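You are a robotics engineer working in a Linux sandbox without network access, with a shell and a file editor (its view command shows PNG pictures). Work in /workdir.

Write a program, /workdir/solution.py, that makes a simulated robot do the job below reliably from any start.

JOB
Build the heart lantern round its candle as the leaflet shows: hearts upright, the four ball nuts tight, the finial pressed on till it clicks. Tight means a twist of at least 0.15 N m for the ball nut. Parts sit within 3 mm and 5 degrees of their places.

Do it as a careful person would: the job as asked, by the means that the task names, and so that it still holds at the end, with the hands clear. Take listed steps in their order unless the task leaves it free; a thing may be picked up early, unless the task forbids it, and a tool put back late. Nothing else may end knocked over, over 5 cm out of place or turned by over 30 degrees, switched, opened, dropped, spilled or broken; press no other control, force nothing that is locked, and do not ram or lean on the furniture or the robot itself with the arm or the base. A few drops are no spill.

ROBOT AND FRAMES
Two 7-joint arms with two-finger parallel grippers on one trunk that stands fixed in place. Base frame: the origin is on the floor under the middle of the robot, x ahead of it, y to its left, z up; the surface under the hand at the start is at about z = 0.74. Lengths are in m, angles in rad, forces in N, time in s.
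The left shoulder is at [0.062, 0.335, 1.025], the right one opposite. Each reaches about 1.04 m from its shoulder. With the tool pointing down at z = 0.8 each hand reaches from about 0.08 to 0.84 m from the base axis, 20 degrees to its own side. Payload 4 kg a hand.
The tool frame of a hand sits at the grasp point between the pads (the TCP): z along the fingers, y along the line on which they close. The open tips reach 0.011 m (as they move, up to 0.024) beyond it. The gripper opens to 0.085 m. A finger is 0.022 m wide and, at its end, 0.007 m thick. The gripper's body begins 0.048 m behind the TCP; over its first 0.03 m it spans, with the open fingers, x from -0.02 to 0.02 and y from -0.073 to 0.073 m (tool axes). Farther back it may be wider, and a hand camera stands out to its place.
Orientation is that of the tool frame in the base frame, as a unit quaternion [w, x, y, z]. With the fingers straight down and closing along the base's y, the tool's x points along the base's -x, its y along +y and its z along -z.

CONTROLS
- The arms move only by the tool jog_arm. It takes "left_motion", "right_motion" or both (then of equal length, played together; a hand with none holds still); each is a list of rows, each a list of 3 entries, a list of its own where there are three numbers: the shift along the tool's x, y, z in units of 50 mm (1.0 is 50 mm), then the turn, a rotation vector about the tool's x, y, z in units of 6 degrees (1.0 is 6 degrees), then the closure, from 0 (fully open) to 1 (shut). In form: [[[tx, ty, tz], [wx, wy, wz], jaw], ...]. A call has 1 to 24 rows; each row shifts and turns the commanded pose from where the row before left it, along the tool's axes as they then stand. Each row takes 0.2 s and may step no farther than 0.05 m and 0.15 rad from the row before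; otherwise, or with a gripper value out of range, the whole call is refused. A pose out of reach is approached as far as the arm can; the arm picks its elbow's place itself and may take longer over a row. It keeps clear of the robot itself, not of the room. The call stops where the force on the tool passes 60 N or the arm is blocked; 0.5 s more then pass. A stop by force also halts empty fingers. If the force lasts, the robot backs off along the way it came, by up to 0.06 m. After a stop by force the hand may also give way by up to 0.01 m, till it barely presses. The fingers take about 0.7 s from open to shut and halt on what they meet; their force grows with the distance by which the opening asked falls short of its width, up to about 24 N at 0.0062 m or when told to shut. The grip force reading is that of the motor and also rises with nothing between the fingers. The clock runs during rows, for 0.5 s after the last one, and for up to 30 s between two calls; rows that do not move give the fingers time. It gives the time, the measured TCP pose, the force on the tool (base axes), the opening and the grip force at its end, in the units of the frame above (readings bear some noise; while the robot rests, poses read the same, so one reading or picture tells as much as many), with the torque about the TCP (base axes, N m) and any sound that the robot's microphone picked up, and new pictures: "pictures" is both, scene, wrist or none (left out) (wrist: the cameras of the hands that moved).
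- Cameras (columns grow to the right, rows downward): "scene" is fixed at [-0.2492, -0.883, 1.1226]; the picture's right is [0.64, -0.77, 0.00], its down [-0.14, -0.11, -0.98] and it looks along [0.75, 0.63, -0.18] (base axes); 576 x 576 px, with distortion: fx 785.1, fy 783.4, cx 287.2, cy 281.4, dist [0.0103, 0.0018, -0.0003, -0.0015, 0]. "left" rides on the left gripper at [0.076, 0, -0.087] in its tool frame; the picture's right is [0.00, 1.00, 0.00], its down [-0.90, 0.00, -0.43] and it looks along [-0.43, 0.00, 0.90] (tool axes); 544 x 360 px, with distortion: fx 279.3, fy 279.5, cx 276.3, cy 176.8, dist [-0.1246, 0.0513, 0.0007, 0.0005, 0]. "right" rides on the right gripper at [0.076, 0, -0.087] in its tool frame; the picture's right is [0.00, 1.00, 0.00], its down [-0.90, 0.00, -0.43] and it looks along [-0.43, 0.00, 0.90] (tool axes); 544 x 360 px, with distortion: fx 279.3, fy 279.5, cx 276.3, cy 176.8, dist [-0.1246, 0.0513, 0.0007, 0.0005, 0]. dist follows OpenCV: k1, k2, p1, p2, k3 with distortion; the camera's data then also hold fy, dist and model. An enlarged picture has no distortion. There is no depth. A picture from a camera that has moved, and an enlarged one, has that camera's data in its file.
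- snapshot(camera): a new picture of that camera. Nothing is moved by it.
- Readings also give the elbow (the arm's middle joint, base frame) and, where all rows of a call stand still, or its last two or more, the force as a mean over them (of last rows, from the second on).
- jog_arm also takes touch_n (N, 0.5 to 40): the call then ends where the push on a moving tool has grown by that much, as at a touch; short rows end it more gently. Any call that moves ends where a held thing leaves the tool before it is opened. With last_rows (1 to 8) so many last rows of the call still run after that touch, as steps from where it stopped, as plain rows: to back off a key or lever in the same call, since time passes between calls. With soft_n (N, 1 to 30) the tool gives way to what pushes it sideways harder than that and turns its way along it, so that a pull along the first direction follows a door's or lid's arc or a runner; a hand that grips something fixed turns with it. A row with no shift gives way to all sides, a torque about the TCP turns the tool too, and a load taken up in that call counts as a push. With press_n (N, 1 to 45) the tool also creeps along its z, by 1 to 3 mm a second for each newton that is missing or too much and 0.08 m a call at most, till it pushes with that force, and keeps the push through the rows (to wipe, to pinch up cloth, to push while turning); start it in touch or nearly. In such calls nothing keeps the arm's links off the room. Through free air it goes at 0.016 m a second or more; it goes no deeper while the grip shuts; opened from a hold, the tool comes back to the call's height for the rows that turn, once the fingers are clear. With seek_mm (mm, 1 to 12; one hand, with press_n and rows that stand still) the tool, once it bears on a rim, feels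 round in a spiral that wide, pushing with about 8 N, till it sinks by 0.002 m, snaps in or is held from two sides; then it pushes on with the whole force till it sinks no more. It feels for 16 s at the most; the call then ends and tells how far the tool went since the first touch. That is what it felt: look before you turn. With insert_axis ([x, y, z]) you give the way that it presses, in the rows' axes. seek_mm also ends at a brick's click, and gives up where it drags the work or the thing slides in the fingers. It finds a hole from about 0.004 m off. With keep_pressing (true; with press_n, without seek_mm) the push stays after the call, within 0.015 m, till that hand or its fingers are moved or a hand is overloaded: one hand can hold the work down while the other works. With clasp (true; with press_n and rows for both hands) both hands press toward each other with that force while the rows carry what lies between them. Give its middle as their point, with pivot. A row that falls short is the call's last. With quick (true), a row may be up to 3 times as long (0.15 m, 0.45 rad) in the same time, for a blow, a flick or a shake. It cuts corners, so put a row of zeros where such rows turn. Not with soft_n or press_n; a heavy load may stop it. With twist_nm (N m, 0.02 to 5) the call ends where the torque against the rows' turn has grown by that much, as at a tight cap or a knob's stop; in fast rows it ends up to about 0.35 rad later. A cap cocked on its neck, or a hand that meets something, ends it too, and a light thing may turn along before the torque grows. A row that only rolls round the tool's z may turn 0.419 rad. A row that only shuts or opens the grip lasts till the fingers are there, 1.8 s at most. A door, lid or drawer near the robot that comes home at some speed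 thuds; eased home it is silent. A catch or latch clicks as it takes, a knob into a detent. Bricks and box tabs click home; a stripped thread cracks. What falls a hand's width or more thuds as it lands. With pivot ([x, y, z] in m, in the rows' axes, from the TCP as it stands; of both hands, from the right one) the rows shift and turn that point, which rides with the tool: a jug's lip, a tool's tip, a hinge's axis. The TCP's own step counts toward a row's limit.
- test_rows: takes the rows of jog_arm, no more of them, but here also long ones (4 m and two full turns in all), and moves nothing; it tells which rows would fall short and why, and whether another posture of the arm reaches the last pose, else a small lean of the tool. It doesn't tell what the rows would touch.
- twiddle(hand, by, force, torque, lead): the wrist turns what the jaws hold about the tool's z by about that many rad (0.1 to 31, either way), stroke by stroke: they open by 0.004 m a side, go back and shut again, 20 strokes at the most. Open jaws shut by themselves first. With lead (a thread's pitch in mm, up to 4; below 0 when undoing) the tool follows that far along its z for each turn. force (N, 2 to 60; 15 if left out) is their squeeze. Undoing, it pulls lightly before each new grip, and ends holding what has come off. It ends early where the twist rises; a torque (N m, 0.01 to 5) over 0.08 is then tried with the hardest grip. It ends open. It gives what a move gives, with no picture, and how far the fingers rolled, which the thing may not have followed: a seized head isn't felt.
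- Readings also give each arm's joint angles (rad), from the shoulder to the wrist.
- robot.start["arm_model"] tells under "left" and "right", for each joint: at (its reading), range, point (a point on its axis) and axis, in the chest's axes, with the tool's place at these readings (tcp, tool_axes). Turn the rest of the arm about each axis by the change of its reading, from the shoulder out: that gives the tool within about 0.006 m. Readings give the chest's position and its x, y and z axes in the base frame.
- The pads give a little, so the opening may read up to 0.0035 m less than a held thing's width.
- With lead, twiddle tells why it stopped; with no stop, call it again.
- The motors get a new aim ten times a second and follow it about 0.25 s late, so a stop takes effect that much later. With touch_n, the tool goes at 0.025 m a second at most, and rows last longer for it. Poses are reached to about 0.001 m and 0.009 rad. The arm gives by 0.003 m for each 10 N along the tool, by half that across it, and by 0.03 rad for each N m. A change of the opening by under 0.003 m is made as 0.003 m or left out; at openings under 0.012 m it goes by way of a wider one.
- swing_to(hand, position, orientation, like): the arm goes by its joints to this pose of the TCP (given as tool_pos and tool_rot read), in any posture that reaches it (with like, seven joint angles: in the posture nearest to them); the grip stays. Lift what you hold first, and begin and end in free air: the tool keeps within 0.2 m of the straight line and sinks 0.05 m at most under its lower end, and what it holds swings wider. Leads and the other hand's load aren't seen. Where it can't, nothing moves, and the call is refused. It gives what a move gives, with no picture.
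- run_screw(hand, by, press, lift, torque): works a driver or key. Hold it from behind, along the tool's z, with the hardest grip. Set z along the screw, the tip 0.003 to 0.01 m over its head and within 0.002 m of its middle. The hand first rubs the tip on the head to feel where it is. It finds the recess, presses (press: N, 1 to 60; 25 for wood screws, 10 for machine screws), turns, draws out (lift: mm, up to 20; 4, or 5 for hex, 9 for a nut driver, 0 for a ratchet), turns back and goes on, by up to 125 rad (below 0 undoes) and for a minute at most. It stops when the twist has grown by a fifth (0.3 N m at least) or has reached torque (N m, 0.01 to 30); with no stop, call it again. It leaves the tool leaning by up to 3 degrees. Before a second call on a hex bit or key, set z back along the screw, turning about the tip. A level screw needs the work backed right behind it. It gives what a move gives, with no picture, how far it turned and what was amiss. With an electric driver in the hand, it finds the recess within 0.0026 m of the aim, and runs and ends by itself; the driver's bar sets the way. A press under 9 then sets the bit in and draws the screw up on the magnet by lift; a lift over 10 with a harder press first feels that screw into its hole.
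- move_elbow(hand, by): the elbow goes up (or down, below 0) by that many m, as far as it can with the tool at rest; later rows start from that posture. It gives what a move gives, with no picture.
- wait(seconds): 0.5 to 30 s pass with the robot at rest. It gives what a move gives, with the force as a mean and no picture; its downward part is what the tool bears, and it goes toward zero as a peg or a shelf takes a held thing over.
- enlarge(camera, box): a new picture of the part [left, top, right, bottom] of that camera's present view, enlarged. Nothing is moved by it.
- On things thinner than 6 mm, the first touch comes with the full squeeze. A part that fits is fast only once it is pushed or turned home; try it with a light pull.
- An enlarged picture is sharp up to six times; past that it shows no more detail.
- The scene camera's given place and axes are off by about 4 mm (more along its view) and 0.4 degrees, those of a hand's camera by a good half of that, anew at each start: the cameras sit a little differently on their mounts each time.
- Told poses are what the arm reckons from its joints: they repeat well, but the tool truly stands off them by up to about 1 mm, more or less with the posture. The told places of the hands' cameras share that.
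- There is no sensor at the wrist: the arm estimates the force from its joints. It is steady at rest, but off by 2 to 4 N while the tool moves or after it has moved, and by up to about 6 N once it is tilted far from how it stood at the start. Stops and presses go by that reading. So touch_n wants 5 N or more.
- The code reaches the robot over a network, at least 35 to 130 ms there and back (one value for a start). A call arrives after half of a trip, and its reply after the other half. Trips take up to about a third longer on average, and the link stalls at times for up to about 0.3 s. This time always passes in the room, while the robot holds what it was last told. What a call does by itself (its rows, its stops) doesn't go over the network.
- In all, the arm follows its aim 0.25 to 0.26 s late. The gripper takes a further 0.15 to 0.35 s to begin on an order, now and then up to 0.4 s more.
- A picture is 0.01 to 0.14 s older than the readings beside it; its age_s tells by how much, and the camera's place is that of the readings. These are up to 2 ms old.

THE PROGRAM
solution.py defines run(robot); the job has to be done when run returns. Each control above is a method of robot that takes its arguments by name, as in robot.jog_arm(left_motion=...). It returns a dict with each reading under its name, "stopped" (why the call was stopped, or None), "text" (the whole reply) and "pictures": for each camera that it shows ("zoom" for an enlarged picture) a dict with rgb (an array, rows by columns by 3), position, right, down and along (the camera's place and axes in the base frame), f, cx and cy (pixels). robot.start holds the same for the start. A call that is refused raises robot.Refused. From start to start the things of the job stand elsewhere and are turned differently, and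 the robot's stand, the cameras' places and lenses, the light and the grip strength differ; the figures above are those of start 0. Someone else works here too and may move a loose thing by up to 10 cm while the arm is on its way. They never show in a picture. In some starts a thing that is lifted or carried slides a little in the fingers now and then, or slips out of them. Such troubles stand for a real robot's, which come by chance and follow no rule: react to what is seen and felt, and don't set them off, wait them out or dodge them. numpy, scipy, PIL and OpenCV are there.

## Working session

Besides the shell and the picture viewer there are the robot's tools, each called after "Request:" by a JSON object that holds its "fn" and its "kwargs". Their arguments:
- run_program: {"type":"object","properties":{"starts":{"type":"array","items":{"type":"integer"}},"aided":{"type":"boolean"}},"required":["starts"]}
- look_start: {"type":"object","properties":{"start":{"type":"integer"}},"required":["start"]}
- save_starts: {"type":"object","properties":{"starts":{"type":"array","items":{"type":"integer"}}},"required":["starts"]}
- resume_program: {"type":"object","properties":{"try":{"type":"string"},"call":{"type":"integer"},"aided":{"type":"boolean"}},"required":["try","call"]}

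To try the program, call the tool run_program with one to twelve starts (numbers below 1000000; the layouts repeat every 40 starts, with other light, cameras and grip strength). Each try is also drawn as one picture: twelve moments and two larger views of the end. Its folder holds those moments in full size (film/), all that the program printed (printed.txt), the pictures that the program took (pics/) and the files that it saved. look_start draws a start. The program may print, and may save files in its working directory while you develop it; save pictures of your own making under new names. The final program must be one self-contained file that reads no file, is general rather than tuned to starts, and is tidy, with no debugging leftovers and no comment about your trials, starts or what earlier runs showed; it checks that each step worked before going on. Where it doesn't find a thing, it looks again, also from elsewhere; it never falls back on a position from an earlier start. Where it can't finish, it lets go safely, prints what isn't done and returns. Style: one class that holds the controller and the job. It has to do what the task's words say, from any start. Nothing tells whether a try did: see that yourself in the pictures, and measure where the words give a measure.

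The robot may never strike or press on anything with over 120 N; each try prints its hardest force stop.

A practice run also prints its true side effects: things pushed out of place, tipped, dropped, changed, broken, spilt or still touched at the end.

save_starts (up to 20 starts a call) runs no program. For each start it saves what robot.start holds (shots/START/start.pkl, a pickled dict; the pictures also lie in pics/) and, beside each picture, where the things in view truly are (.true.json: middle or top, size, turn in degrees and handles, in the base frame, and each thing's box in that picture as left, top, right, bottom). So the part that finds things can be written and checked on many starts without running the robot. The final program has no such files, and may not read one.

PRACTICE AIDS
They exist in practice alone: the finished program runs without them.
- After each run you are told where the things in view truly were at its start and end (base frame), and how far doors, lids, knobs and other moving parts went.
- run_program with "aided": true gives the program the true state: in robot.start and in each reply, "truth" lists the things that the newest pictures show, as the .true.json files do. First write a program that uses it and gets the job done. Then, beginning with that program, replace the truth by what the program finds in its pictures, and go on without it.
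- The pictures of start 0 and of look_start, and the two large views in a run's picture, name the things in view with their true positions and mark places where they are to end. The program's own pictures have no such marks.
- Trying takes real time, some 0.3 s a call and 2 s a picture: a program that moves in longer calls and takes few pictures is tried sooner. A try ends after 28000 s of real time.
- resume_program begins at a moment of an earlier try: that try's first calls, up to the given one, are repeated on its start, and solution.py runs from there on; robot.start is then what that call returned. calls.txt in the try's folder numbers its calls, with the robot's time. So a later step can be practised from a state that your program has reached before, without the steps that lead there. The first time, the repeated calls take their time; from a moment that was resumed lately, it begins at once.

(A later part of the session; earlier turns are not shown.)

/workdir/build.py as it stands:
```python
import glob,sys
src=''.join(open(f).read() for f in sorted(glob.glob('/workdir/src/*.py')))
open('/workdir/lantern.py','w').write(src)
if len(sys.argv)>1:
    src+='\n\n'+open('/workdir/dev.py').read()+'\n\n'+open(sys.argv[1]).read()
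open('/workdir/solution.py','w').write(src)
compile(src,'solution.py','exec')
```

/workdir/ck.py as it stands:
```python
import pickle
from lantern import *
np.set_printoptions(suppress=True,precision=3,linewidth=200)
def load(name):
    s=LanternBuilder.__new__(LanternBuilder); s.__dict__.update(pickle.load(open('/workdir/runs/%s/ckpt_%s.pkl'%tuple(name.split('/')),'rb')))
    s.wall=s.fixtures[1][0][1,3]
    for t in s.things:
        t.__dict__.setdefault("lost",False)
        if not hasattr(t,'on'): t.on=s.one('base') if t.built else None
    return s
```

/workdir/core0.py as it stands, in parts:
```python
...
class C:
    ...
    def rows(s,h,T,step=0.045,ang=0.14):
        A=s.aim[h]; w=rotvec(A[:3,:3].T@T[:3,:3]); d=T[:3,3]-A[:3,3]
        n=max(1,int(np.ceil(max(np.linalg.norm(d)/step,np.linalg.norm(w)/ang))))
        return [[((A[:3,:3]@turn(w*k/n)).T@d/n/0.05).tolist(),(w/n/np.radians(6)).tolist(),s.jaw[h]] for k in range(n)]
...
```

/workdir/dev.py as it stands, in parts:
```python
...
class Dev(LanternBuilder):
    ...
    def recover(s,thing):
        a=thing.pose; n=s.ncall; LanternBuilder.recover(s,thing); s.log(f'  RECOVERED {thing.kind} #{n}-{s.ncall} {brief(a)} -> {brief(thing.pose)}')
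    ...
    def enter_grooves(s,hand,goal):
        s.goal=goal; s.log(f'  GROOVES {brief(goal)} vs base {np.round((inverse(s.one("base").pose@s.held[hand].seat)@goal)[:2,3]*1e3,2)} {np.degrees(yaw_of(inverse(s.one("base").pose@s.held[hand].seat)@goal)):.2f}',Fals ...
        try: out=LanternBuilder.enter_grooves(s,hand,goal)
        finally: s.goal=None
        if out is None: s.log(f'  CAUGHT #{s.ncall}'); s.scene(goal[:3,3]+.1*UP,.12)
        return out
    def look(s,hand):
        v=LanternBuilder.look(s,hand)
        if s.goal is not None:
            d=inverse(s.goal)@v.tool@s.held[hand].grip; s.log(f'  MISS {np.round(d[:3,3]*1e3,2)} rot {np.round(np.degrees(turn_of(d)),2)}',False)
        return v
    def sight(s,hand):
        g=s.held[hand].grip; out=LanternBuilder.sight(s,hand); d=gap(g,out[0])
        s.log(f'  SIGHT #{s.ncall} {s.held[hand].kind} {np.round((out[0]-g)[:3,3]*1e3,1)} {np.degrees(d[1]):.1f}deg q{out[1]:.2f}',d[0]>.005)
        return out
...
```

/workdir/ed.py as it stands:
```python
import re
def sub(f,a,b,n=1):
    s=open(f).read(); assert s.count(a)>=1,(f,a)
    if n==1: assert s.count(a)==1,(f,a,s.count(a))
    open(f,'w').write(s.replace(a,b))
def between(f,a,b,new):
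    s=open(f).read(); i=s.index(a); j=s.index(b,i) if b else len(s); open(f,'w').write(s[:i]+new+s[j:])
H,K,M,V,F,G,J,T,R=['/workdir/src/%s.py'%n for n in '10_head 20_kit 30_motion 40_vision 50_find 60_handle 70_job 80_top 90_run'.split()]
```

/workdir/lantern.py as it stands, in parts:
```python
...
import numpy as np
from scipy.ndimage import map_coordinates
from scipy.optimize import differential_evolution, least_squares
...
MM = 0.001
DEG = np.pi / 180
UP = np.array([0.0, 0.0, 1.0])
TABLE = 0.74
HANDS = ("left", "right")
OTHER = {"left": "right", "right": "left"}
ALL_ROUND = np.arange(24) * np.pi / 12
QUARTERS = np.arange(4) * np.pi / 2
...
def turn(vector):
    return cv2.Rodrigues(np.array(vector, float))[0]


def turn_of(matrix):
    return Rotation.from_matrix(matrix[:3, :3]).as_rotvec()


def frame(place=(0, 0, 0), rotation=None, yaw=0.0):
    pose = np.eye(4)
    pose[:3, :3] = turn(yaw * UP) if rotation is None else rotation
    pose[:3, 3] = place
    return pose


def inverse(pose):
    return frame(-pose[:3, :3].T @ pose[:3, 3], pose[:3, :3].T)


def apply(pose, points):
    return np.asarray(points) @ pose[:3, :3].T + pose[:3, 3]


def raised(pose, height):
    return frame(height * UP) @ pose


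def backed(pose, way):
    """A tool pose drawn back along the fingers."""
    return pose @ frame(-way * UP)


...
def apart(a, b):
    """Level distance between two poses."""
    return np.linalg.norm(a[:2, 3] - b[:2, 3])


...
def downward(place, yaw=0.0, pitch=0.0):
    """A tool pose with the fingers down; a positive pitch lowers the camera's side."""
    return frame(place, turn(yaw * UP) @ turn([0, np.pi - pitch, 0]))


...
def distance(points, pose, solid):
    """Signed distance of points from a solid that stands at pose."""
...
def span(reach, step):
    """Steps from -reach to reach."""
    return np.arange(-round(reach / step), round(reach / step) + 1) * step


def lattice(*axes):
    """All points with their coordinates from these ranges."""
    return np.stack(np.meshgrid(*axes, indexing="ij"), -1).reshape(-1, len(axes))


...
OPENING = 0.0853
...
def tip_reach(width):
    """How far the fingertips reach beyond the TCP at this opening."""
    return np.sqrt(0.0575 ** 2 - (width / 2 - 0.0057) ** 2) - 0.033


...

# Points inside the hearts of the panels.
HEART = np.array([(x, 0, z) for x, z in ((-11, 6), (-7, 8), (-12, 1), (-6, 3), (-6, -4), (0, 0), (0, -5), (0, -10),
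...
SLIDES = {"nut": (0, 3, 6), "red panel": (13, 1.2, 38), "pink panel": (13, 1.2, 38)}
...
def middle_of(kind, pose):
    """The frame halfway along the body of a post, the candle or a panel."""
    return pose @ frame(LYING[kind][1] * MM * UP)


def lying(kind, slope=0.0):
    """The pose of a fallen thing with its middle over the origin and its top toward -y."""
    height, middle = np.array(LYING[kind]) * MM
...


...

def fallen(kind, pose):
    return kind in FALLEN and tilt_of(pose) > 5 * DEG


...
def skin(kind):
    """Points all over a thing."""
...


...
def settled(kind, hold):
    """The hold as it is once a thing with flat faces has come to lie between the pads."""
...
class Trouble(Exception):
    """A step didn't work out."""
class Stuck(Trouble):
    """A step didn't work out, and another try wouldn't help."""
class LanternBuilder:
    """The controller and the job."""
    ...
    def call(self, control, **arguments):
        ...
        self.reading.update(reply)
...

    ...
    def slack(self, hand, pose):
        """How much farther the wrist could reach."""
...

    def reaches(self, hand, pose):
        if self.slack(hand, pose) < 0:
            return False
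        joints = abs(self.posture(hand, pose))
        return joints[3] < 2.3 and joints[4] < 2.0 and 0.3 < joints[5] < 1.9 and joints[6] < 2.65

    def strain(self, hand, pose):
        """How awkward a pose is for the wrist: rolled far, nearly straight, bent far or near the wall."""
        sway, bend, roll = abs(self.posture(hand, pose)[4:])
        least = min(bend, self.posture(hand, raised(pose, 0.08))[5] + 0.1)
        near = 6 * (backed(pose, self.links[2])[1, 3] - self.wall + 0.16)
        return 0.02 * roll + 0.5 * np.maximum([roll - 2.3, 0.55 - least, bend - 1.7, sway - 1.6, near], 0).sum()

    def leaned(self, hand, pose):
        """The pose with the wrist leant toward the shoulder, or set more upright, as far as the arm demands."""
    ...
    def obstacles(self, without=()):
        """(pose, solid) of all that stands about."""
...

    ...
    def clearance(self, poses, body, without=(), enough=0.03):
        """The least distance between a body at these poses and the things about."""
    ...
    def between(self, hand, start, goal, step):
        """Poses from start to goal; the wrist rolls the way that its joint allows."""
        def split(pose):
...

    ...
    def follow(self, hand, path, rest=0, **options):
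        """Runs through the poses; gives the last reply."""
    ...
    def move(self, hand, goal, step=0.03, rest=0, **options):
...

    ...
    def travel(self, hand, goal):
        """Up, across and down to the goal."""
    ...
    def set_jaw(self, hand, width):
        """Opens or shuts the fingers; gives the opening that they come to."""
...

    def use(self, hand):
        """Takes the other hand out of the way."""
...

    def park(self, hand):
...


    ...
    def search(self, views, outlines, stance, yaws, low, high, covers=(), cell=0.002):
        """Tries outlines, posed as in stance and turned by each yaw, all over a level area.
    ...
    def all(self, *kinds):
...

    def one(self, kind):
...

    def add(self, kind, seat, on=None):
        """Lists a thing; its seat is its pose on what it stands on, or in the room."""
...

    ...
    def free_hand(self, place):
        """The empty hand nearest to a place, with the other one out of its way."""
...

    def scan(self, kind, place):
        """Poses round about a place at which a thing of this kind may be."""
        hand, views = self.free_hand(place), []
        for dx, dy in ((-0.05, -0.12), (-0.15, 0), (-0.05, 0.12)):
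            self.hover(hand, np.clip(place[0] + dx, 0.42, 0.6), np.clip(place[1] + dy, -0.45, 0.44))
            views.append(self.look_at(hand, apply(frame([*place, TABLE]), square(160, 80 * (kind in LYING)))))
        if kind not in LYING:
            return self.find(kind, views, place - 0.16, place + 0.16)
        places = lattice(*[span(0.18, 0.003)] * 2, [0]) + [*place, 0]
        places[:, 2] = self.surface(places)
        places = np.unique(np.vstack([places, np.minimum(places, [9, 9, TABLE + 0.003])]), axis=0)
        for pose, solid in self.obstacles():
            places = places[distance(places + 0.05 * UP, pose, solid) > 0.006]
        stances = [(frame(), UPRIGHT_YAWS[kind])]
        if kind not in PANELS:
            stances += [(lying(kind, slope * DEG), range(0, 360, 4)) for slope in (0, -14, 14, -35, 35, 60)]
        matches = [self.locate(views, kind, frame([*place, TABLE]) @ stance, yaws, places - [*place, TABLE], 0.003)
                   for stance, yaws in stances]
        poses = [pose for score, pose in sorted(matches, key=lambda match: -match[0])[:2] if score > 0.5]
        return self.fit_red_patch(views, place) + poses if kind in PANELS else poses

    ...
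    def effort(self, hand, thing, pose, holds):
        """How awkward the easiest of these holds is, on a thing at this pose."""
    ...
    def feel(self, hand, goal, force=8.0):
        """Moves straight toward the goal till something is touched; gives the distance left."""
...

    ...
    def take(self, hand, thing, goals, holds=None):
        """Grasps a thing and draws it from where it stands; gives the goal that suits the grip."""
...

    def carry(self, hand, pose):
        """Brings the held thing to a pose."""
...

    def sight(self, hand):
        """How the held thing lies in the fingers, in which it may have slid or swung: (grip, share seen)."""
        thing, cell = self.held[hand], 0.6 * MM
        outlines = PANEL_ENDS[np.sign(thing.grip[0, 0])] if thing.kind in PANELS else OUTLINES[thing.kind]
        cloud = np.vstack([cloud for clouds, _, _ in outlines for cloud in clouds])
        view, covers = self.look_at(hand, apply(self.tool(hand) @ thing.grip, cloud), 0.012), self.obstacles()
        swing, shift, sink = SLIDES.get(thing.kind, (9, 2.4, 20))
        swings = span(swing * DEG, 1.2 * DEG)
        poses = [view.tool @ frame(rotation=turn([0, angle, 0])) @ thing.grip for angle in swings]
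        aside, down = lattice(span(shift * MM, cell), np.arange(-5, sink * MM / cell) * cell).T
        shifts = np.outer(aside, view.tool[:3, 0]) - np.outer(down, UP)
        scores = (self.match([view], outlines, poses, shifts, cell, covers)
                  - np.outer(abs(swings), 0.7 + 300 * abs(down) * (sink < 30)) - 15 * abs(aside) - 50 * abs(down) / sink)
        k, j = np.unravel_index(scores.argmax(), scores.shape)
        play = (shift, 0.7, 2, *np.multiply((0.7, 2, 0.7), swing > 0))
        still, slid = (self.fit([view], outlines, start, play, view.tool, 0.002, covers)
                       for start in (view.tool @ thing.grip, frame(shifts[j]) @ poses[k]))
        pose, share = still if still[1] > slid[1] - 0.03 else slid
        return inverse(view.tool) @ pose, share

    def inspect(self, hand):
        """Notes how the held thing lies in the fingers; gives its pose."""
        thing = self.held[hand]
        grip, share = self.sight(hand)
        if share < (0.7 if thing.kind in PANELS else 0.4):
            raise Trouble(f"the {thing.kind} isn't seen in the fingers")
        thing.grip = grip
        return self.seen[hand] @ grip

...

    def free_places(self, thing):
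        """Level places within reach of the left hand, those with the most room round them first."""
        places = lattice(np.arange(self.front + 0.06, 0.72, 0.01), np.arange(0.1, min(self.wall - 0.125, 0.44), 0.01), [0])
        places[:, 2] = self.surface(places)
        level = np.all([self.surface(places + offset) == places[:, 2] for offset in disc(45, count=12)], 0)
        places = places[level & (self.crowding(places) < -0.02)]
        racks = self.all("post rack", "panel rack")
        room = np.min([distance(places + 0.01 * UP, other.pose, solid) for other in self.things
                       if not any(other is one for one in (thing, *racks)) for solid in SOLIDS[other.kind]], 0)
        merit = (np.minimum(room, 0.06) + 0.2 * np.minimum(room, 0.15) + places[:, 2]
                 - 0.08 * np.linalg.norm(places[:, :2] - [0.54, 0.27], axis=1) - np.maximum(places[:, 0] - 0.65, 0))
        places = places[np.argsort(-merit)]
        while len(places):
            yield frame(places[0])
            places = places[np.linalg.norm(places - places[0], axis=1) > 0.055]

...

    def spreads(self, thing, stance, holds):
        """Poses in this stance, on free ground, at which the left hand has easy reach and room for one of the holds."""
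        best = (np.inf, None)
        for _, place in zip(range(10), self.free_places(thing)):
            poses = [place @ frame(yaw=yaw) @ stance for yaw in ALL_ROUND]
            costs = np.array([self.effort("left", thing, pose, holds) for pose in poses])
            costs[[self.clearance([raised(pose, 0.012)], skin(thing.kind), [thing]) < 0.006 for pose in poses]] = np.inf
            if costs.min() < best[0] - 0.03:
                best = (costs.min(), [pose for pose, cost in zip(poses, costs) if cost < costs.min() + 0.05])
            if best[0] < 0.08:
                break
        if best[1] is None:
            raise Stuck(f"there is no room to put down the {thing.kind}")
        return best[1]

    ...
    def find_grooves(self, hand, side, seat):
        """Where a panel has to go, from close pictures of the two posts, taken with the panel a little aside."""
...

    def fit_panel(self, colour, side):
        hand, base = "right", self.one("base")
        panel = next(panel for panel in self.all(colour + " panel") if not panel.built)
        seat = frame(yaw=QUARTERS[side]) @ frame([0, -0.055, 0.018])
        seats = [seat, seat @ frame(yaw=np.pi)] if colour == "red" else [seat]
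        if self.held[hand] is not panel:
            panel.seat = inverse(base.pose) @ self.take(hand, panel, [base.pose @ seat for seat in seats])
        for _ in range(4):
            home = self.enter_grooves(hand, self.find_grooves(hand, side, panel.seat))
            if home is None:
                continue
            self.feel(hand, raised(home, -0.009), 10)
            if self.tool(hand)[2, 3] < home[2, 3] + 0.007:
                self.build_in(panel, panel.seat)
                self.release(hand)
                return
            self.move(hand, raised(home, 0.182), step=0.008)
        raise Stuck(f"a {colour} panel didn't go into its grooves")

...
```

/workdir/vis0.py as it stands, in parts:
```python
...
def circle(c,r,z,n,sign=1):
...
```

View /workdir/v/a.png

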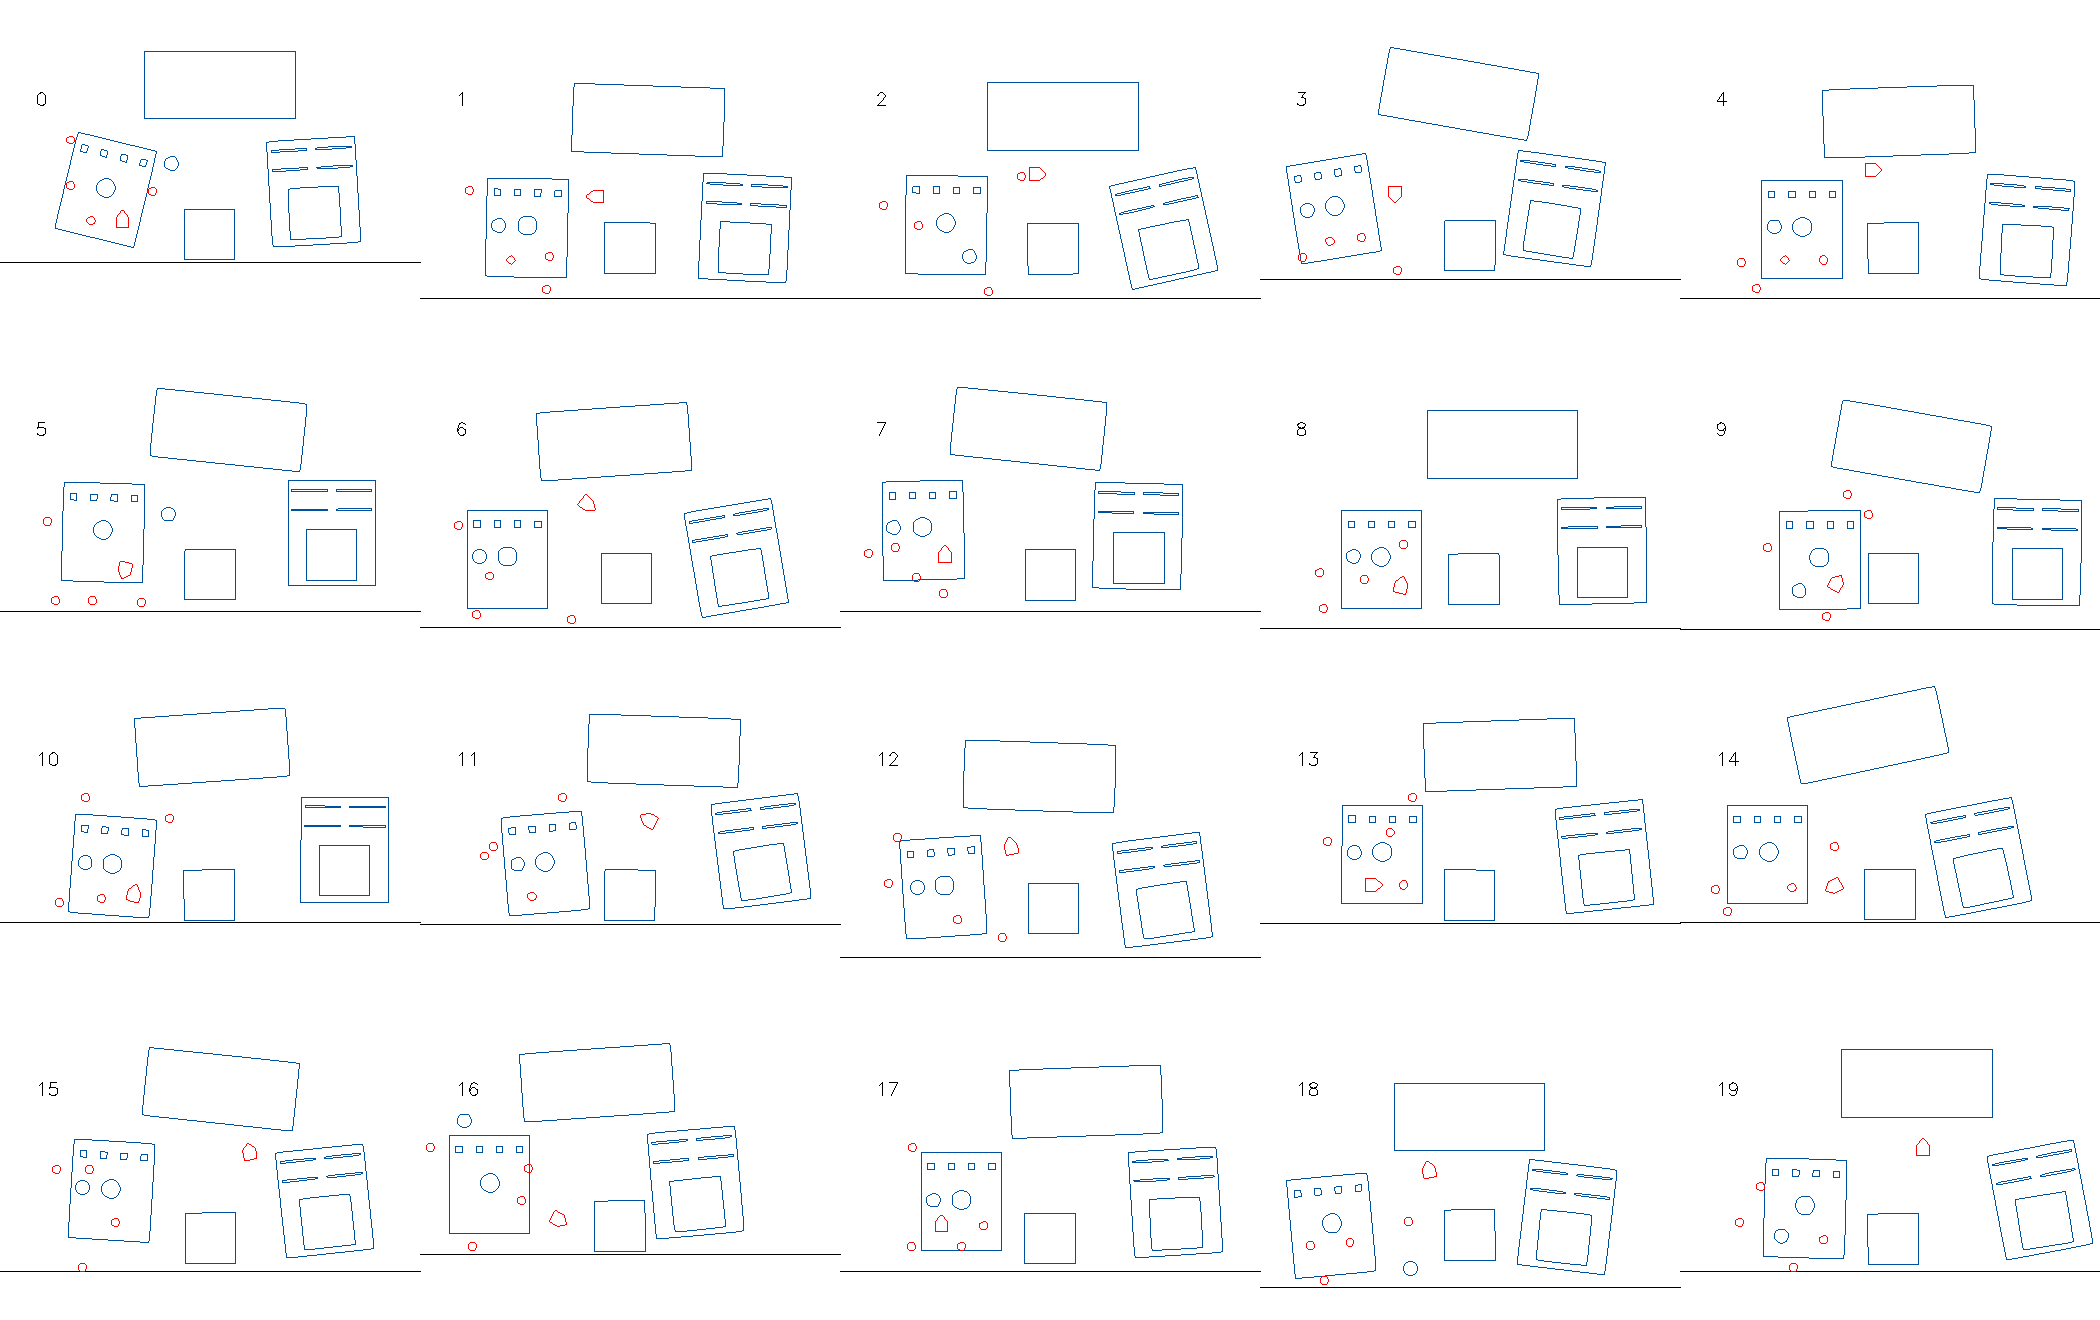

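```bash
cd /workdir && cat > src/75_panel.py <<'E'

    # ------------------------------------------------------------ a fallen panel

    def rim_plan(self, panel):
        """The best way to take a fallen panel by its rim: (hand, hold), or None if it lies too flat on something."""
        options, body = [], self.body(RIM_OPENING)
        for (x, z), swing in product(RIM, ALL_ROUND - np.pi):
            if abs(x + 32 * np.sin(swing)) < 50.5 and abs(z - 64 + 32 * np.cos(swing)) < 64:
                continue
            for flip, lean, hand in product((0, np.pi), np.array([0, -15, 15, -30, 30]) * DEG, HANDS):
                hold = rim_hold(x, z, swing, flip, lean)
                pose = panel.pose @ hold
                if pose[2, 2] < min(-0.2, 0.5 * abs(lean) + (panel.pose @ rim_hold(x, z, swing, flip))[2, 2] - abs(lean) + 1e-6) \
                        and self.reaches(hand, pose) and self.reaches(hand, backed(pose, 0.05)):
                    options.append((self.strain(hand, pose) + 0.5 * abs(lean) + 0.1 * abs(swing)
                                    + 0.2 * (hand == "right"), hand, hold))
        best = (np.inf, None)
        for cost, hand, hold in sorted(options, key=lambda option: option[0]):
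            if cost < best[0]:
                room = self.clearance([backed(panel.pose @ hold, way) for way in (0, 0.025, 0.05)], body, [panel], 0.01)
                if room > 0.004 and cost + 50 * (0.01 - room) < best[0]:
                    best = (cost + 50 * (0.01 - room), (hand, hold))
        return best[1]
E
cat >> src/20_kit.py <<'E'
E
python3 - <<'E'
from ed import *
sub(K,'''def fallen(kind, pose):''','''def rim_hold(x, z, swing, flip, lean=0.0):
    """A hold on a panel with the fingertips at a point (mm) of its face, the hand swung from the top
    toward +x and leant out of the panel's plane."""
    return (frame([x * MM, 0, z * MM], turn([0, swing, 0])) @ frame(0.012 * UP, turn([lean, 0, 0]))
            @ downward((tip_reach(0.004) - 0.012) * UP, flip))


def fallen(kind, pose):''')
sub(K,'''# Points inside the hearts''','''# Points near a panel's rim at which the fingertips may take it, and how wide they come.
RIM = [(x, z) for x in np.linspace(-32, 32, 5) for z in np.linspace(18, 110, 6) if abs(x) == 32 or abs(z - 64) == 46]
RIM_OPENING = 0.034

# Points inside the hearts''')
E
python3 build.py
cat > t30.py <<'E'
import ck,glob,re,time,sys
from lantern import *
from mock import brief
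seen={}
for f in sorted(glob.glob('runs/0[23]*/ckpt_post_4.pkl')):
    k=int(re.search(r'start(\d+)',f).group(1))%40; seen[k]=f.split('/')[1]
if __name__=='__main__':
  for k in map(int,sys.argv[1:]):
    s=ck.load(seen[k]+'/post_4'); p=s.all('red panel')[0]; print(k,'front',s.front,s.links)
    s.things=[t for t in s.things if t.kind not in('nut','finial')]
    for y in (-.22,-.16,.16,.22):
        row=[]
        for yaw in (0,20,45,70,90):
            p.pose=frame([s.front+.016,y,TABLE],yaw=yaw*DEG)@lying(p.kind)
            if s.clearance([raised(p.pose,.004)],skin(p.kind),[p])<0: row.append('   blocked   '); continue
            t=time.time(); r=s.rim_plan(p)
            if r is None: row.append('    none     '); continue
            T=p.pose@r[1]; w=backed(T,s.links[2])[:3,3]
            row.append(f'{r[0][0]} h{np.degrees(np.arctan2(T[1,2],T[0,2])):4.0f} a{-np.degrees(np.arcsin(T[2,2])):.0f} w{w[0]:.2f},{w[1]:5.2f} s{s.strain(r[0],T):.2f}')
        print('  ',y,' | '.join(row))
    print(time.time()-t)
E
python3 t30.py 4 5 10 18
```

```text
4 front 0.3450000000000004 [0.421 0.314 0.31 ]
   -0.22    blocked    |    blocked    |    blocked    |    blocked    |    blocked   
   -0.16 l h  30 a15 w0.05,-0.28 s0.02 | l h  20 a15 w0.03,-0.29 s0.02 | l h  15 a15 w0.02,-0.26 s0.02 | l h  25 a15 w0.02,-0.30 s0.02 | l h  30 a15 w0.04,-0.29 s0.03
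   0.16    blocked    |    blocked    |    blocked    |    blocked    |    blocked   
   0.22    blocked    |    blocked    |    blocked    |    blocked    |    blocked   
1.3178656101226807
5 front 0.39900000000000047 [0.421 0.314 0.31 ]
   -0.22 l h  15 a15 w0.07,-0.35 s0.01 |    blocked    |    blocked    |    blocked    |    blocked   
   -0.16 l h  30 a15 w0.10,-0.31 s0.02 | l h  35 a15 w0.10,-0.31 s0.04 | l h  30 a15 w0.08,-0.31 s0.02 | l h  25 a15 w0.09,-0.32 s0.02 | l h  30 a15 w0.09,-0.31 s0.02
   0.16 l h  45 a15 w0.15,-0.11 s0.03 | l h  65 a15 w0.23,-0.10 s0.03 | l h  75 a15 w0.28,-0.14 s0.04 | l h  70 a15 w0.25,-0.16 s0.04 |    blocked   
   0.22 l h  45 a15 w0.15, 0.04 s0.03 | l h  65 a15 w0.23,-0.04 s0.03 |    blocked    |    blocked    |    blocked   
0.6695272922515869
10 front 0.4470000000000005 [0.421 0.314 0.31 ]
   -0.22    blocked    |    blocked    |    blocked    |    blocked    |    blocked   
   -0.16 l h  30 a15 w0.15,-0.31 s0.02 | l h  35 a15 w0.15,-0.31 s0.03 | l h  30 a15 w0.14,-0.32 s0.02 | l h  25 a15 w0.13,-0.32 s0.02 | l h  30 a15 w0.14,-0.32 s0.02
   0.16    blocked    |    blocked    |    blocked    |    blocked    |    blocked   
   0.22    blocked    |    blocked    |    blocked    |    blocked    |    blocked   
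1.0111498832702637
18 front 0.3490000000000004 [0.421 0.314 0.31 ]
   -0.22    blocked    |    blocked    |    blocked    |    blocked    |    blocked   
   -0.16    blocked    |    blocked    |    blocked    |    blocked    |    blocked   
   0.16 l h  45 a15 w0.10,-0.02 s0.03 | l h  65 a15 w0.19,-0.12 s0.03 | l h  75 a15 w0.23,-0.14 s0.03 | l h  70 a15 w0.20,-0.16 s0.03 | l h  75 a15 w0.24,-0.18 s0.04
   0.22    blocked    |    blocked    | l h  75 a15 w0.23,-0.08 s0.03 | l h  70 a15 w0.20,-0.10 s0.03 |    blocked   
0.7090175151824951
```

```bash
cd /workdir && cat > x_f.py <<'E'
def run(robot):
    s=Dev(robot); s.verbose=False; out=[]; s.park('right'); s.park('left'); h='left'; shown=set()
    s.call('snapshot',camera='scene')
    for x,y,hd,al,flip in product((.325,.375,.425),(-.3,-.17,.17,.3),range(-105,106,15),(15,30),(1,-1)):
        z=turn(hd*DEG*UP)@[np.cos(al*DEG),0,-np.sin(al*DEG)]; xx=flip*np.cross(z,UP); xx/=np.linalg.norm(xx)
        T=frame([x,y,TABLE+.005],np.column_stack([xx,np.cross(z,xx),z]))
        if not s.reaches(h,T): continue
        over=raised(T,.2); path=[s.leaned(h,p) for p in s.between(h,s.aim[h],over,.05)+s.between(h,over,T,.05)]
        path=[path[int(i)] for i in np.linspace(0,len(path)-1,min(len(path),22)).round()]; last=s.aim[h]; rows=[]
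        for p in path:
            c=inverse(last)@p; rows.append([(c[:3,3]/.05).tolist(),(turn_of(c)/(6*DEG)).tolist(),.6]); last=p
        try: r=robot.test_rows(left_motion=rows); t=r['text']
        except robot.Refused as e: t='REF '+str(e)
        out.append((x,y,hd,al,flip,T,len(rows),t)); key=''.join(c for c in t if not c.isdigit())[:60]
        if key not in shown and len(shown)<5: shown.add(key); print(x,y,hd,al,flip,len(rows),t[:400])
    pickle.dump(out,open('rows.pkl','wb')); print(len(out))
E
python3 build.py x_f.py
```

```text
(no output)
```

Request:
{"fn": "run_program", "kwargs": {"starts": [4]}}

```text
start 4: the program ran to its end; ended at 42 s after 314 calls; force stops 0; side effects: none; picture: runs/034_start4/film.png
truly, at the start (base frame, m): lantern base middle [0.559, -0.103, 0.749], turned -169.0 degrees; corner post middle [0.645, 0.337, 0.821], turned -90.0 degrees; red heart panel middle [0.673, -0.339, 0.807], turned -94.0 degrees; corner post middle [0.645, 0.279, 0.821], turned -90.0 degrees; pink heart panel middle [0.664, -0.466, 0.807], turned -94.0 degrees; corner post middle [0.645, 0.221, 0.821], turned -90.0 degrees; red heart panel middle [0.609, -0.462, 0.807], turned -94.0 degrees; corner post middle [0.645, 0.163, 0.821], turned -90.0 degrees; pink heart panel middle [0.619, -0.334, 0.807], turned -94.0 degrees; gold candle cup middle [0.55, 0.25, 0.769], turned -90.0 degrees; battery pillar candle middle [0.55, 0.33, 0.799], turned -90.0 degrees; lantern roof middle [0.482, -0.388, 0.787], turned -94.0 degrees; ball nut middle [0.45, 0.423, 0.751], turned -118.0 degrees; ball nut middle [0.377, 0.381, 0.751], turned 28.0 degrees; ball nut middle [0.492, 0.104, 0.751], turned -57.0 degrees; ball nut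 middle [0.421, 0.003, 0.751], turned -136.0 degrees
truly, at the end (base frame, m): lantern base middle [0.559, -0.103, 0.749], turned -169.0 degrees; corner post middle [0.645, 0.337, 0.821], turned -90.0 degrees; red heart panel middle [0.673, -0.339, 0.807], turned -94.0 degrees; corner post middle [0.645, 0.279, 0.821], turned -90.0 degrees; pink heart panel middle [0.664, -0.466, 0.807], turned -94.0 degrees; corner post middle [0.645, 0.221, 0.821], turned -90.0 degrees; red heart panel middle [0.609, -0.462, 0.807], turned -94.0 degrees; corner post middle [0.645, 0.163, 0.821], turned -90.0 degrees; pink heart panel middle [0.619, -0.334, 0.807], turned -94.0 degrees; gold candle cup middle [0.55, 0.25, 0.769], turned -90.0 degrees; battery pillar candle middle [0.55, 0.33, 0.799], turned -90.0 degrees; lantern roof middle [0.482, -0.388, 0.787], turned -94.0 degrees; ball nut middle [0.45, 0.423, 0.751], turned -118.0 degrees; ball nut middle [0.377, 0.381, 0.751], turned 28.0 degrees; ball nut middle [0.492, 0.104, 0.751], turned -57.0 degrees; ball nut middle [0.421, 0.003, 0.751], turned -136.0 degrees
0.325 -0.3 -105 30 1 22 every row is in reach
0.325 -0.3 -15 15 1 22 left hand would fall short: row 19, 22 (row 19: the arm would meet the other arm; short by 0.018 m and 0.035 rad; no clear posture reaches the last pose from here; it does with the tool turned by [0.0, 0.192, -0.175] rad about the base axes)
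0.325 -0.3 -15 30 1 22 left hand would fall short: row 19, 20, 21, 22 (row 19: the arm would meet the other arm; short by 0.016 m and 0.0 rad; no clear posture reaches the last pose from here; it does with the tool turned by [-0.14, -0.157, -0.157] rad about the base axes)
0.325 -0.3 0 15 1 22 left hand would fall short: row 17, 18, 19, 20, 21, 22 (row 17: the arm would meet the other arm; short by 0.041 m and 0.122 rad; no clear posture reaches the last pose from here; it does with the tool turned by [-0.087, 0.367, -0.349] rad about the base axes)
0.325 -0.3 15 30 1 22 left hand would fall short: row 16, 17, 18, 19, 20, 21, 22 (row 16: the arm would meet the other arm; short by 0.03 m and 0.07 rad; no clear posture reaches the last pose from here; it does with the tool turned by [-0.244, -0.07, -0.454] rad about the base axes)
302
```

```bash
cd /workdir && cat > t31.py <<'E'
import pickle,re,ck
from lantern import *
s=ck.load('032_start84/post_4')
out=pickle.load(open('runs/034_start4/rows.pkl','rb'))
im=np.full((700,1000,3),255,np.uint8); px=lambda p:(int(500-p[1]*750),int(600-p[0]*1000))
from collections import Counter
C=Counter()
for x,y,hd,al,flip,T,n,t in out:
    w=backed(T,.31)[:3,3]; m=re.search(r'row \d+: ([^;]*);',t); why=m.group(1) if m else t[:30]; C[why]+=1
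    col=(0,160,0) if 'every row' in t else (0,0,255) if 'other arm' in why else (255,0,0)
    cv2.circle(im,px(w+flip*np.array([0,.004,0])),4 if al==15 else 2,col,-1)
for v in np.arange(0,.6,.1): cv2.line(im,px([v,.65]),px([v,-.65]),(200,200,200)); cv2.putText(im,'%.1f'%v,px([v,.65]),0,.4,(0,0,0))
for v in np.arange(-.6,.61,.1): cv2.line(im,px([0,v]),px([.55,v]),(200,200,200)); cv2.putText(im,'%.1f'%v,px([-.02,v]),0,.4,(0,0,0))
cv2.imwrite('v/a.png',im); print(C)
E
python3 t31.py
```

```text
Counter({'every row is in reach': 264, 'the arm would meet the other arm': 35, "the arm would meet the robot's body": 3})
```

View /workdir/v/a.png

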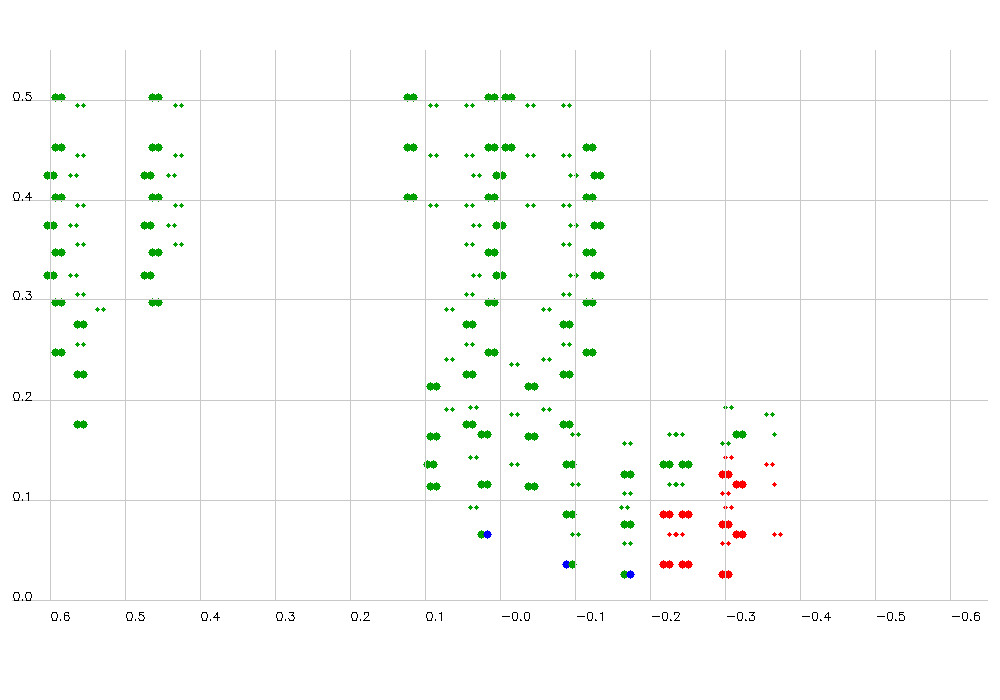

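```bash
cd /workdir && cat > src/75_panel.py <<'E'

    # ------------------------------------------------------------ a fallen panel

    def rim_plan(self, panel):
        """The best way to take a fallen panel by its rim: (hand, hold), or None if no part of it stands free."""
        options, body = [], self.body(RIM_OPENING)
        for (x, z), swing in product(RIM, ALL_ROUND - np.pi):
            if abs(x + 32 * np.sin(swing)) < 50.5 and abs(z - 64 + 32 * np.cos(swing)) < 64:
                continue
            for flip, lean, hand in product((0, np.pi), (0, 15 * DEG, 30 * DEG), HANDS):
                hold = rim_hold(x, z, swing, flip, np.copysign(lean, -panel.pose[2, 1]))
                pose = panel.pose @ hold
                if pose[2, 2] < -0.2 and all(self.reaches(hand, near) for near in (
                        pose, backed(pose, 0.05), raised(pose, 0.09))):
                    options.append((self.strain(hand, pose) + 0.3 * lean + 0.1 * abs(swing) + 0.2 * (hand == "right"),
                                    hand, hold))
        best = (np.inf, None)
        for cost, hand, hold in sorted(options, key=lambda option: option[0]):
            if cost < best[0]:
                room = self.clearance([backed(panel.pose @ hold, way) for way in (0, 0.025, 0.05)], body, [panel], 0.01)
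                if room > 0.004 and cost + 50 * (0.01 - room) < best[0]:
                    best = (cost + 50 * (0.01 - room), (hand, hold))
        return best[1]

    def way_to_edge(self, panel):
        """Shifts that slide a fallen panel round all that stands about, till it juts over the table's front edge."""
        cell, middle = 0.01, middle_of(panel.kind, panel.pose)[:3, 3]
        xs, ys = self.front + 0.016 + np.arange(-9, 60) * cell, middle[1] + span(0.6, cell)
        points = lattice(xs, ys, TABLE + np.array([0.012, 0.034, 0.06]))
        room = np.min([distance(points, *obstacle) for obstacle in self.obstacles([panel])[1:]], 0)
        taken = ((room < 0.003) + 0.05 * np.clip(1 - room / 0.025, 0, 1)).reshape(len(xs), len(ys), -1).sum(-1)
        shape = np.zeros((19, 19))
        shape[tuple(np.rint((apply(panel.pose, skin(panel.kind)) - middle)[:, :2] / cell + 9).astype(int).T)] = 1
        toll = np.maximum(cv2.filter2D(taken, -1, shape), 0)[9:] * 5 + 0.01
        cost, lengths = np.full(toll.shape, 1e9), np.hypot(*np.mgrid[-1:2, -1:2])
        cost[0, abs(ys) < 0.3] = 20 * toll[0, abs(ys) < 0.3]
        for _ in range(150):
            cost = np.minimum(cost, grey_erosion(cost, structure=-lengths, mode="nearest") + toll)
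        cost = np.pad(cost, 1, constant_values=np.inf)
        cells = [np.array([abs(xs[9:] - middle[0]).argmin(), len(ys) // 2])]
        while len(cells) < (13 if abs(panel.pose[2, 1]) > 0.99 else 7):
            x, y = cells[-1]
            near = cost[x:x + 3, y:y + 3] + 0.999 * lengths
            cells.append(cells[-1] - 1 + np.unravel_index(near.argmin(), near.shape))
        return np.array([[xs[x + 9] - middle[0], ys[y] - middle[1], 0] for x, y in np.unique(cells, axis=0)[
            np.argsort(np.unique(cells, axis=0, return_index=True)[1])]])

    def drag(self, panel):
        """Presses on a fallen panel with shut fingers and slides it some way toward the table's front edge."""
        shifts, face = self.way_to_edge(panel), middle_of(panel.kind, panel.pose)
        hand, body = self.free_hand(face[:2, 3]), self.body(0)

        def merit(pose):
            room = self.clearance([frame(shift + 0.015 * UP) @ pose for shift in shifts[::2]], body, [panel], 0.012)
            return 40 * room - self.strain(hand, pose) - 3 * apart(pose, face) - 5 * pose[2, 3]

        points = apply(face, lattice(span(0.025, 0.025), [0], span(0.025, 0.025)))
        pose = max((self.leaned(hand, downward(point + tip_reach(0) * UP, yaw)) for yaw in ALL_ROUND[::2]
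                    for point in points if point[0] > face[0, 3] - 0.005), key=merit)
        self.jaw[hand] = 1.0
        self.travel(hand, raised(pose, 0.04))
        self.feel(hand, raised(pose, -0.02), 6)
        self.follow(hand, [self.aim[hand]], rest=3, press_n=8)
        way = np.vstack([np.linspace(a, b, 3)[1:] for a, b in zip([np.zeros(3), *shifts], shifts)])[-24:]
        self.follow(hand, [self.leaned(hand, frame(shift) @ self.aim[hand]) for shift in way], press_n=8)
        self.move(hand, raised(self.aim[hand], 0.04))
        panel.pose = frame(shifts[-1]) @ panel.pose
        self.recover(panel)

    def lift_by_rim(self, panel):
        """Slides a fallen panel till part of its rim stands free, and lifts it by that."""
        for _ in range(9):
            if plan := self.rim_plan(panel):
                break
            self.drag(panel)
        else:
            raise Stuck("a fallen panel couldn't be got at")
        hand, hold = plan
        pose = panel.pose @ hold
        self.use(hand)
        self.jaw[hand] = 1 - RIM_OPENING / OPENING
        self.travel(hand, backed(pose, 0.05))
        if self.feel(hand, pose) > 0.005:
            self.move(hand, backed(pose, 0.05))
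            panel.lost = True
            raise Trouble("the fingers didn't get round a fallen panel")
        self.set_jaw(hand, 0)
        panel.grip, self.held[hand] = inverse(settled(panel.kind, hold)), panel
        self.move(hand, raised(pose, 0.09), step=0.006)

    def walk_round(self, hand):
        """Stands the held panel on an edge; the fingers open a little and slide on round its rim, toward its top."""
        panel = self.held[hand]
        hold = inverse(panel.grip)
        swing, flip = np.arctan2(-hold[0, 2], -hold[2, 2]), np.pi * (hold[1, 1] < 0)
        side, quarter = np.sign(swing), int(np.ceil(abs(swing) / (90 * DEG) - 0.56))
        x, z, swing, height = ((0, 91, 0, 64), (26, 104, 45, 50.5), (26, 24, 135, 64))[quarter]
        stance = frame(height * MM * UP, turn([0, -side * quarter * np.pi / 2, 0])) @ frame(-0.064 * UP)
        onward = rim_hold(side * x, z, side * swing * DEG, flip)
        goal = self.spreads(panel, stance, [hold], [onward], hand=hand)[0]
        self.carry(hand, raised(goal, 0.025))
        self.feel(hand, raised(goal, -0.015) @ hold, 5)
        self.set_jaw(hand, 0.016)
        self.move(hand, raised(goal @ hold, max((goal @ (onward - hold))[2, 3], 0)), step=0.006)
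        self.move(hand, goal @ onward, step=0.008, rest=1)
        self.set_jaw(hand, 0)
        panel.grip = inverse(settled(panel.kind, inverse(goal) @ self.look(hand).tool))
        if quarter == 0:
            self.inspect(hand, (0.5, 15, 2))
        panel.pose = goal
        self.move(hand, raised(self.aim[hand], 0.03), step=0.01)
E
python3 - <<'E'
from ed import *
sub(H,'from scipy.ndimage import map_coordinates','from scipy.ndimage import grey_erosion, map_coordinates')
sub(M,'''        if self.slack(hand, pose) < 0:
            return False
        joints''','''        wrist = backed(pose, self.links[2])[:2, 3]
        if self.slack(hand, pose) < 0 or wrist[0] < 0.15 or np.linalg.norm(wrist - self.shoulder[OTHER[hand]][:2]) < 0.22:
            return False
        joints''')
sub(M,'''        """How awkward a pose is for the wrist: rolled far, nearly straight, bent far or near the wall."""''','''        """How awkward a pose is for the wrist: rolled far, nearly straight, bent far, or near the wall or the trunk."""''')
sub(M,'''        near = 6 * (backed(pose, self.links[2])[1, 3] - self.wall + 0.16)
''','''        x, y, _ = backed(pose, self.links[2])[:3, 3]
        near = max(6 * (y - self.wall + 0.16), 3 * (0.25 - x))
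''')
# sight with slides
sub(G,'def sight(self, hand):','def sight(self, hand, slides=None):')
sub(G,'swing, shift, sink = SLIDES.get(','swing, shift, sink = slides or SLIDES.get(')
sub(G,'''                  - np.outer(abs(swings), 0.7 + 300 * abs(down) * (sink < 30)) - 15 * abs(aside) - 50 * abs(down) / sink)''',
'''                  - np.outer(abs(swings), 0.7 + 300 * abs(down) * (sink < 30))
                  - 25 * abs(aside) / shift - 50 * abs(down) / sink)''')
sub(G,'def inspect(self, hand):','def inspect(self, hand, slides=None):')
sub(G,'grip, share = self.sight(hand)\n        if share <','grip, share = self.sight(hand, slides)\n        if share <')
between(J,'    def free_places(','        places[:, 2] = self.surface','''    def free_places(self, thing, hand):
        """Level places on a hand's side of the table, those with the most room round them first."""
        ys = np.arange(0.1, min(self.wall - 0.125, 0.44), 0.01) if hand == "left" else np.arange(-0.5, 0.1, 0.01)
        places = lattice(np.arange(self.front + 0.06, 0.72, 0.01), ys, [0])
''')
sub(J,'''                 - 0.08 * np.linalg.norm(places[:, :2] - [0.54, 0.27], axis=1) - np.maximum(places[:, 0] - 0.65, 0))''',
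'''                 - 0.08 * np.linalg.norm(abs(places[:, :2]) - [0.54, 0.27], axis=1) - np.maximum(places[:, 0] - 0.65, 0))''')
between(J,'    def spreads(','            costs[[','''    def spreads(self, thing, stance, *choices, hand="left"):
        """Poses in this stance, on free ground, at which the hand has easy reach and room for a hold of each choice."""
        best = (np.inf, None)
        for _, place in zip(range(10), self.free_places(thing, hand)):
            poses = [place @ frame(yaw=yaw) @ stance for yaw in ALL_ROUND]
            costs = np.array([max(self.effort(hand, thing, pose, holds) for holds in choices) for pose in poses])
''')
between(J,'    def fit_panel(','            if home is None:','''    def fit_panel(self, colour, side):
        base, panel = self.one("base"), next(panel for panel in self.all(colour + " panel") if not panel.built)
        seat = frame(yaw=QUARTERS[side]) @ frame([0, -0.055, 0.018])
        seats = [seat, seat @ frame(yaw=np.pi)] if colour == "red" else [seat]
        if not any(thing is panel for thing in self.held.values()):
            if fallen(panel.kind, panel.pose):
                self.lift_by_rim(panel)
            else:
                self.take("right", panel, [base.pose @ seat for seat in seats])
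        hand = "left" if self.held["left"] is panel else "right"
        self.use(hand)
        while fallen(panel.kind, panel.pose):
            self.walk_round(hand)
        panel.seat = min(seats, key=lambda seat: self.strain(hand, base.pose @ seat @ inverse(panel.grip)))
        for _ in range(4):
            home = self.enter_grooves(hand, self.find_grooves(hand, side, panel.seat))
''')
sub('dev.py','''    def sight(s,hand):
        g=s.held[hand].grip; out=LanternBuilder.sight(s,hand)''','''    def sight(s,hand,slides=None):
        g=s.held[hand].grip; out=LanternBuilder.sight(s,hand,slides)''')
E
python3 build.py; python3 t30.py 4 5 10 18
```

```text
4 front 0.3450000000000004 [0.421 0.314 0.31 ]
   -0.22    blocked    |    blocked    |    blocked    |    blocked    |    blocked   
   -0.16 r h -75 a30 w0.25, 0.17 s0.03 | r h -85 a30 w0.29, 0.16 s0.03 | r h -90 a30 w0.31, 0.14 s0.03 | r h -65 a30 w0.19, 0.10 s0.12 | r h -75 a30 w0.24, 0.15 s0.04
   0.16    blocked    |    blocked    |    blocked    |    blocked    |    blocked   
   0.22    blocked    |    blocked    |    blocked    |    blocked    |    blocked   
1.8179237842559814
5 front 0.39900000000000047 [0.421 0.314 0.31 ]
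   -0.22 r h  75 a15 w0.30,-0.58 s0.03 |    blocked    |    blocked    |    blocked    |    blocked   
   -0.16 r h  75 a15 w0.30,-0.52 s0.02 | r h -85 a30 w0.34, 0.16 s0.04 | r h  90 a15 w0.36,-0.47 s0.03 | r h  85 a15 w0.33,-0.50 s0.03 | r h -75 a15 w0.29, 0.18 s0.04
   0.16 l h  60 a30 w0.24,-0.14 s0.04 | l h  65 a15 w0.24,-0.12 s0.05 | l h  75 a15 w0.28,-0.14 s0.04 | l h  70 a15 w0.27,-0.16 s0.04 |    blocked   
   0.22 l h  60 a15 w0.22,-0.11 s0.08 | l h  65 a15 w0.24,-0.06 s0.05 |    blocked    |    blocked    |    blocked   
0.38286256790161133
10 front 0.4470000000000005 [0.421 0.314 0.31 ]
   -0.22    blocked    |    blocked    |    blocked    |    blocked    |    blocked   
   -0.16 r h  75 a15 w0.35,-0.52 s0.03 | r h -70 a15 w0.31, 0.18 s0.04 | r h  90 a15 w0.41,-0.47 s0.03 | r h  85 a15 w0.38,-0.50 s0.03 | r h  75 a15 w0.33,-0.50 s0.03
   0.16    blocked    |    blocked    |    blocked    |    blocked    |    blocked   
   0.22    blocked    |    blocked    |    blocked    |    blocked    |    blocked   
1.192983627319336
18 front 0.3490000000000004 [0.421 0.314 0.31 ]
   -0.22    blocked    |    blocked    |    blocked    |    blocked    |    blocked   
   -0.16    blocked    |    blocked    |    blocked    |    blocked    |    blocked   
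   0.16 l h  75 a30 w0.26,-0.17 s0.03 | l h  65 a30 w0.21,-0.11 s0.09 | l h  90 a15 w0.31,-0.15 s0.04 | l h  85 a15 w0.28,-0.18 s0.05 | l h  75 a30 w0.24,-0.15 s0.04
   0.22    blocked    |    blocked    | l h  90 a15 w0.31,-0.09 s0.03 | l h  85 a15 w0.28,-0.12 s0.03 |    blocked   
0.5668840408325195
```

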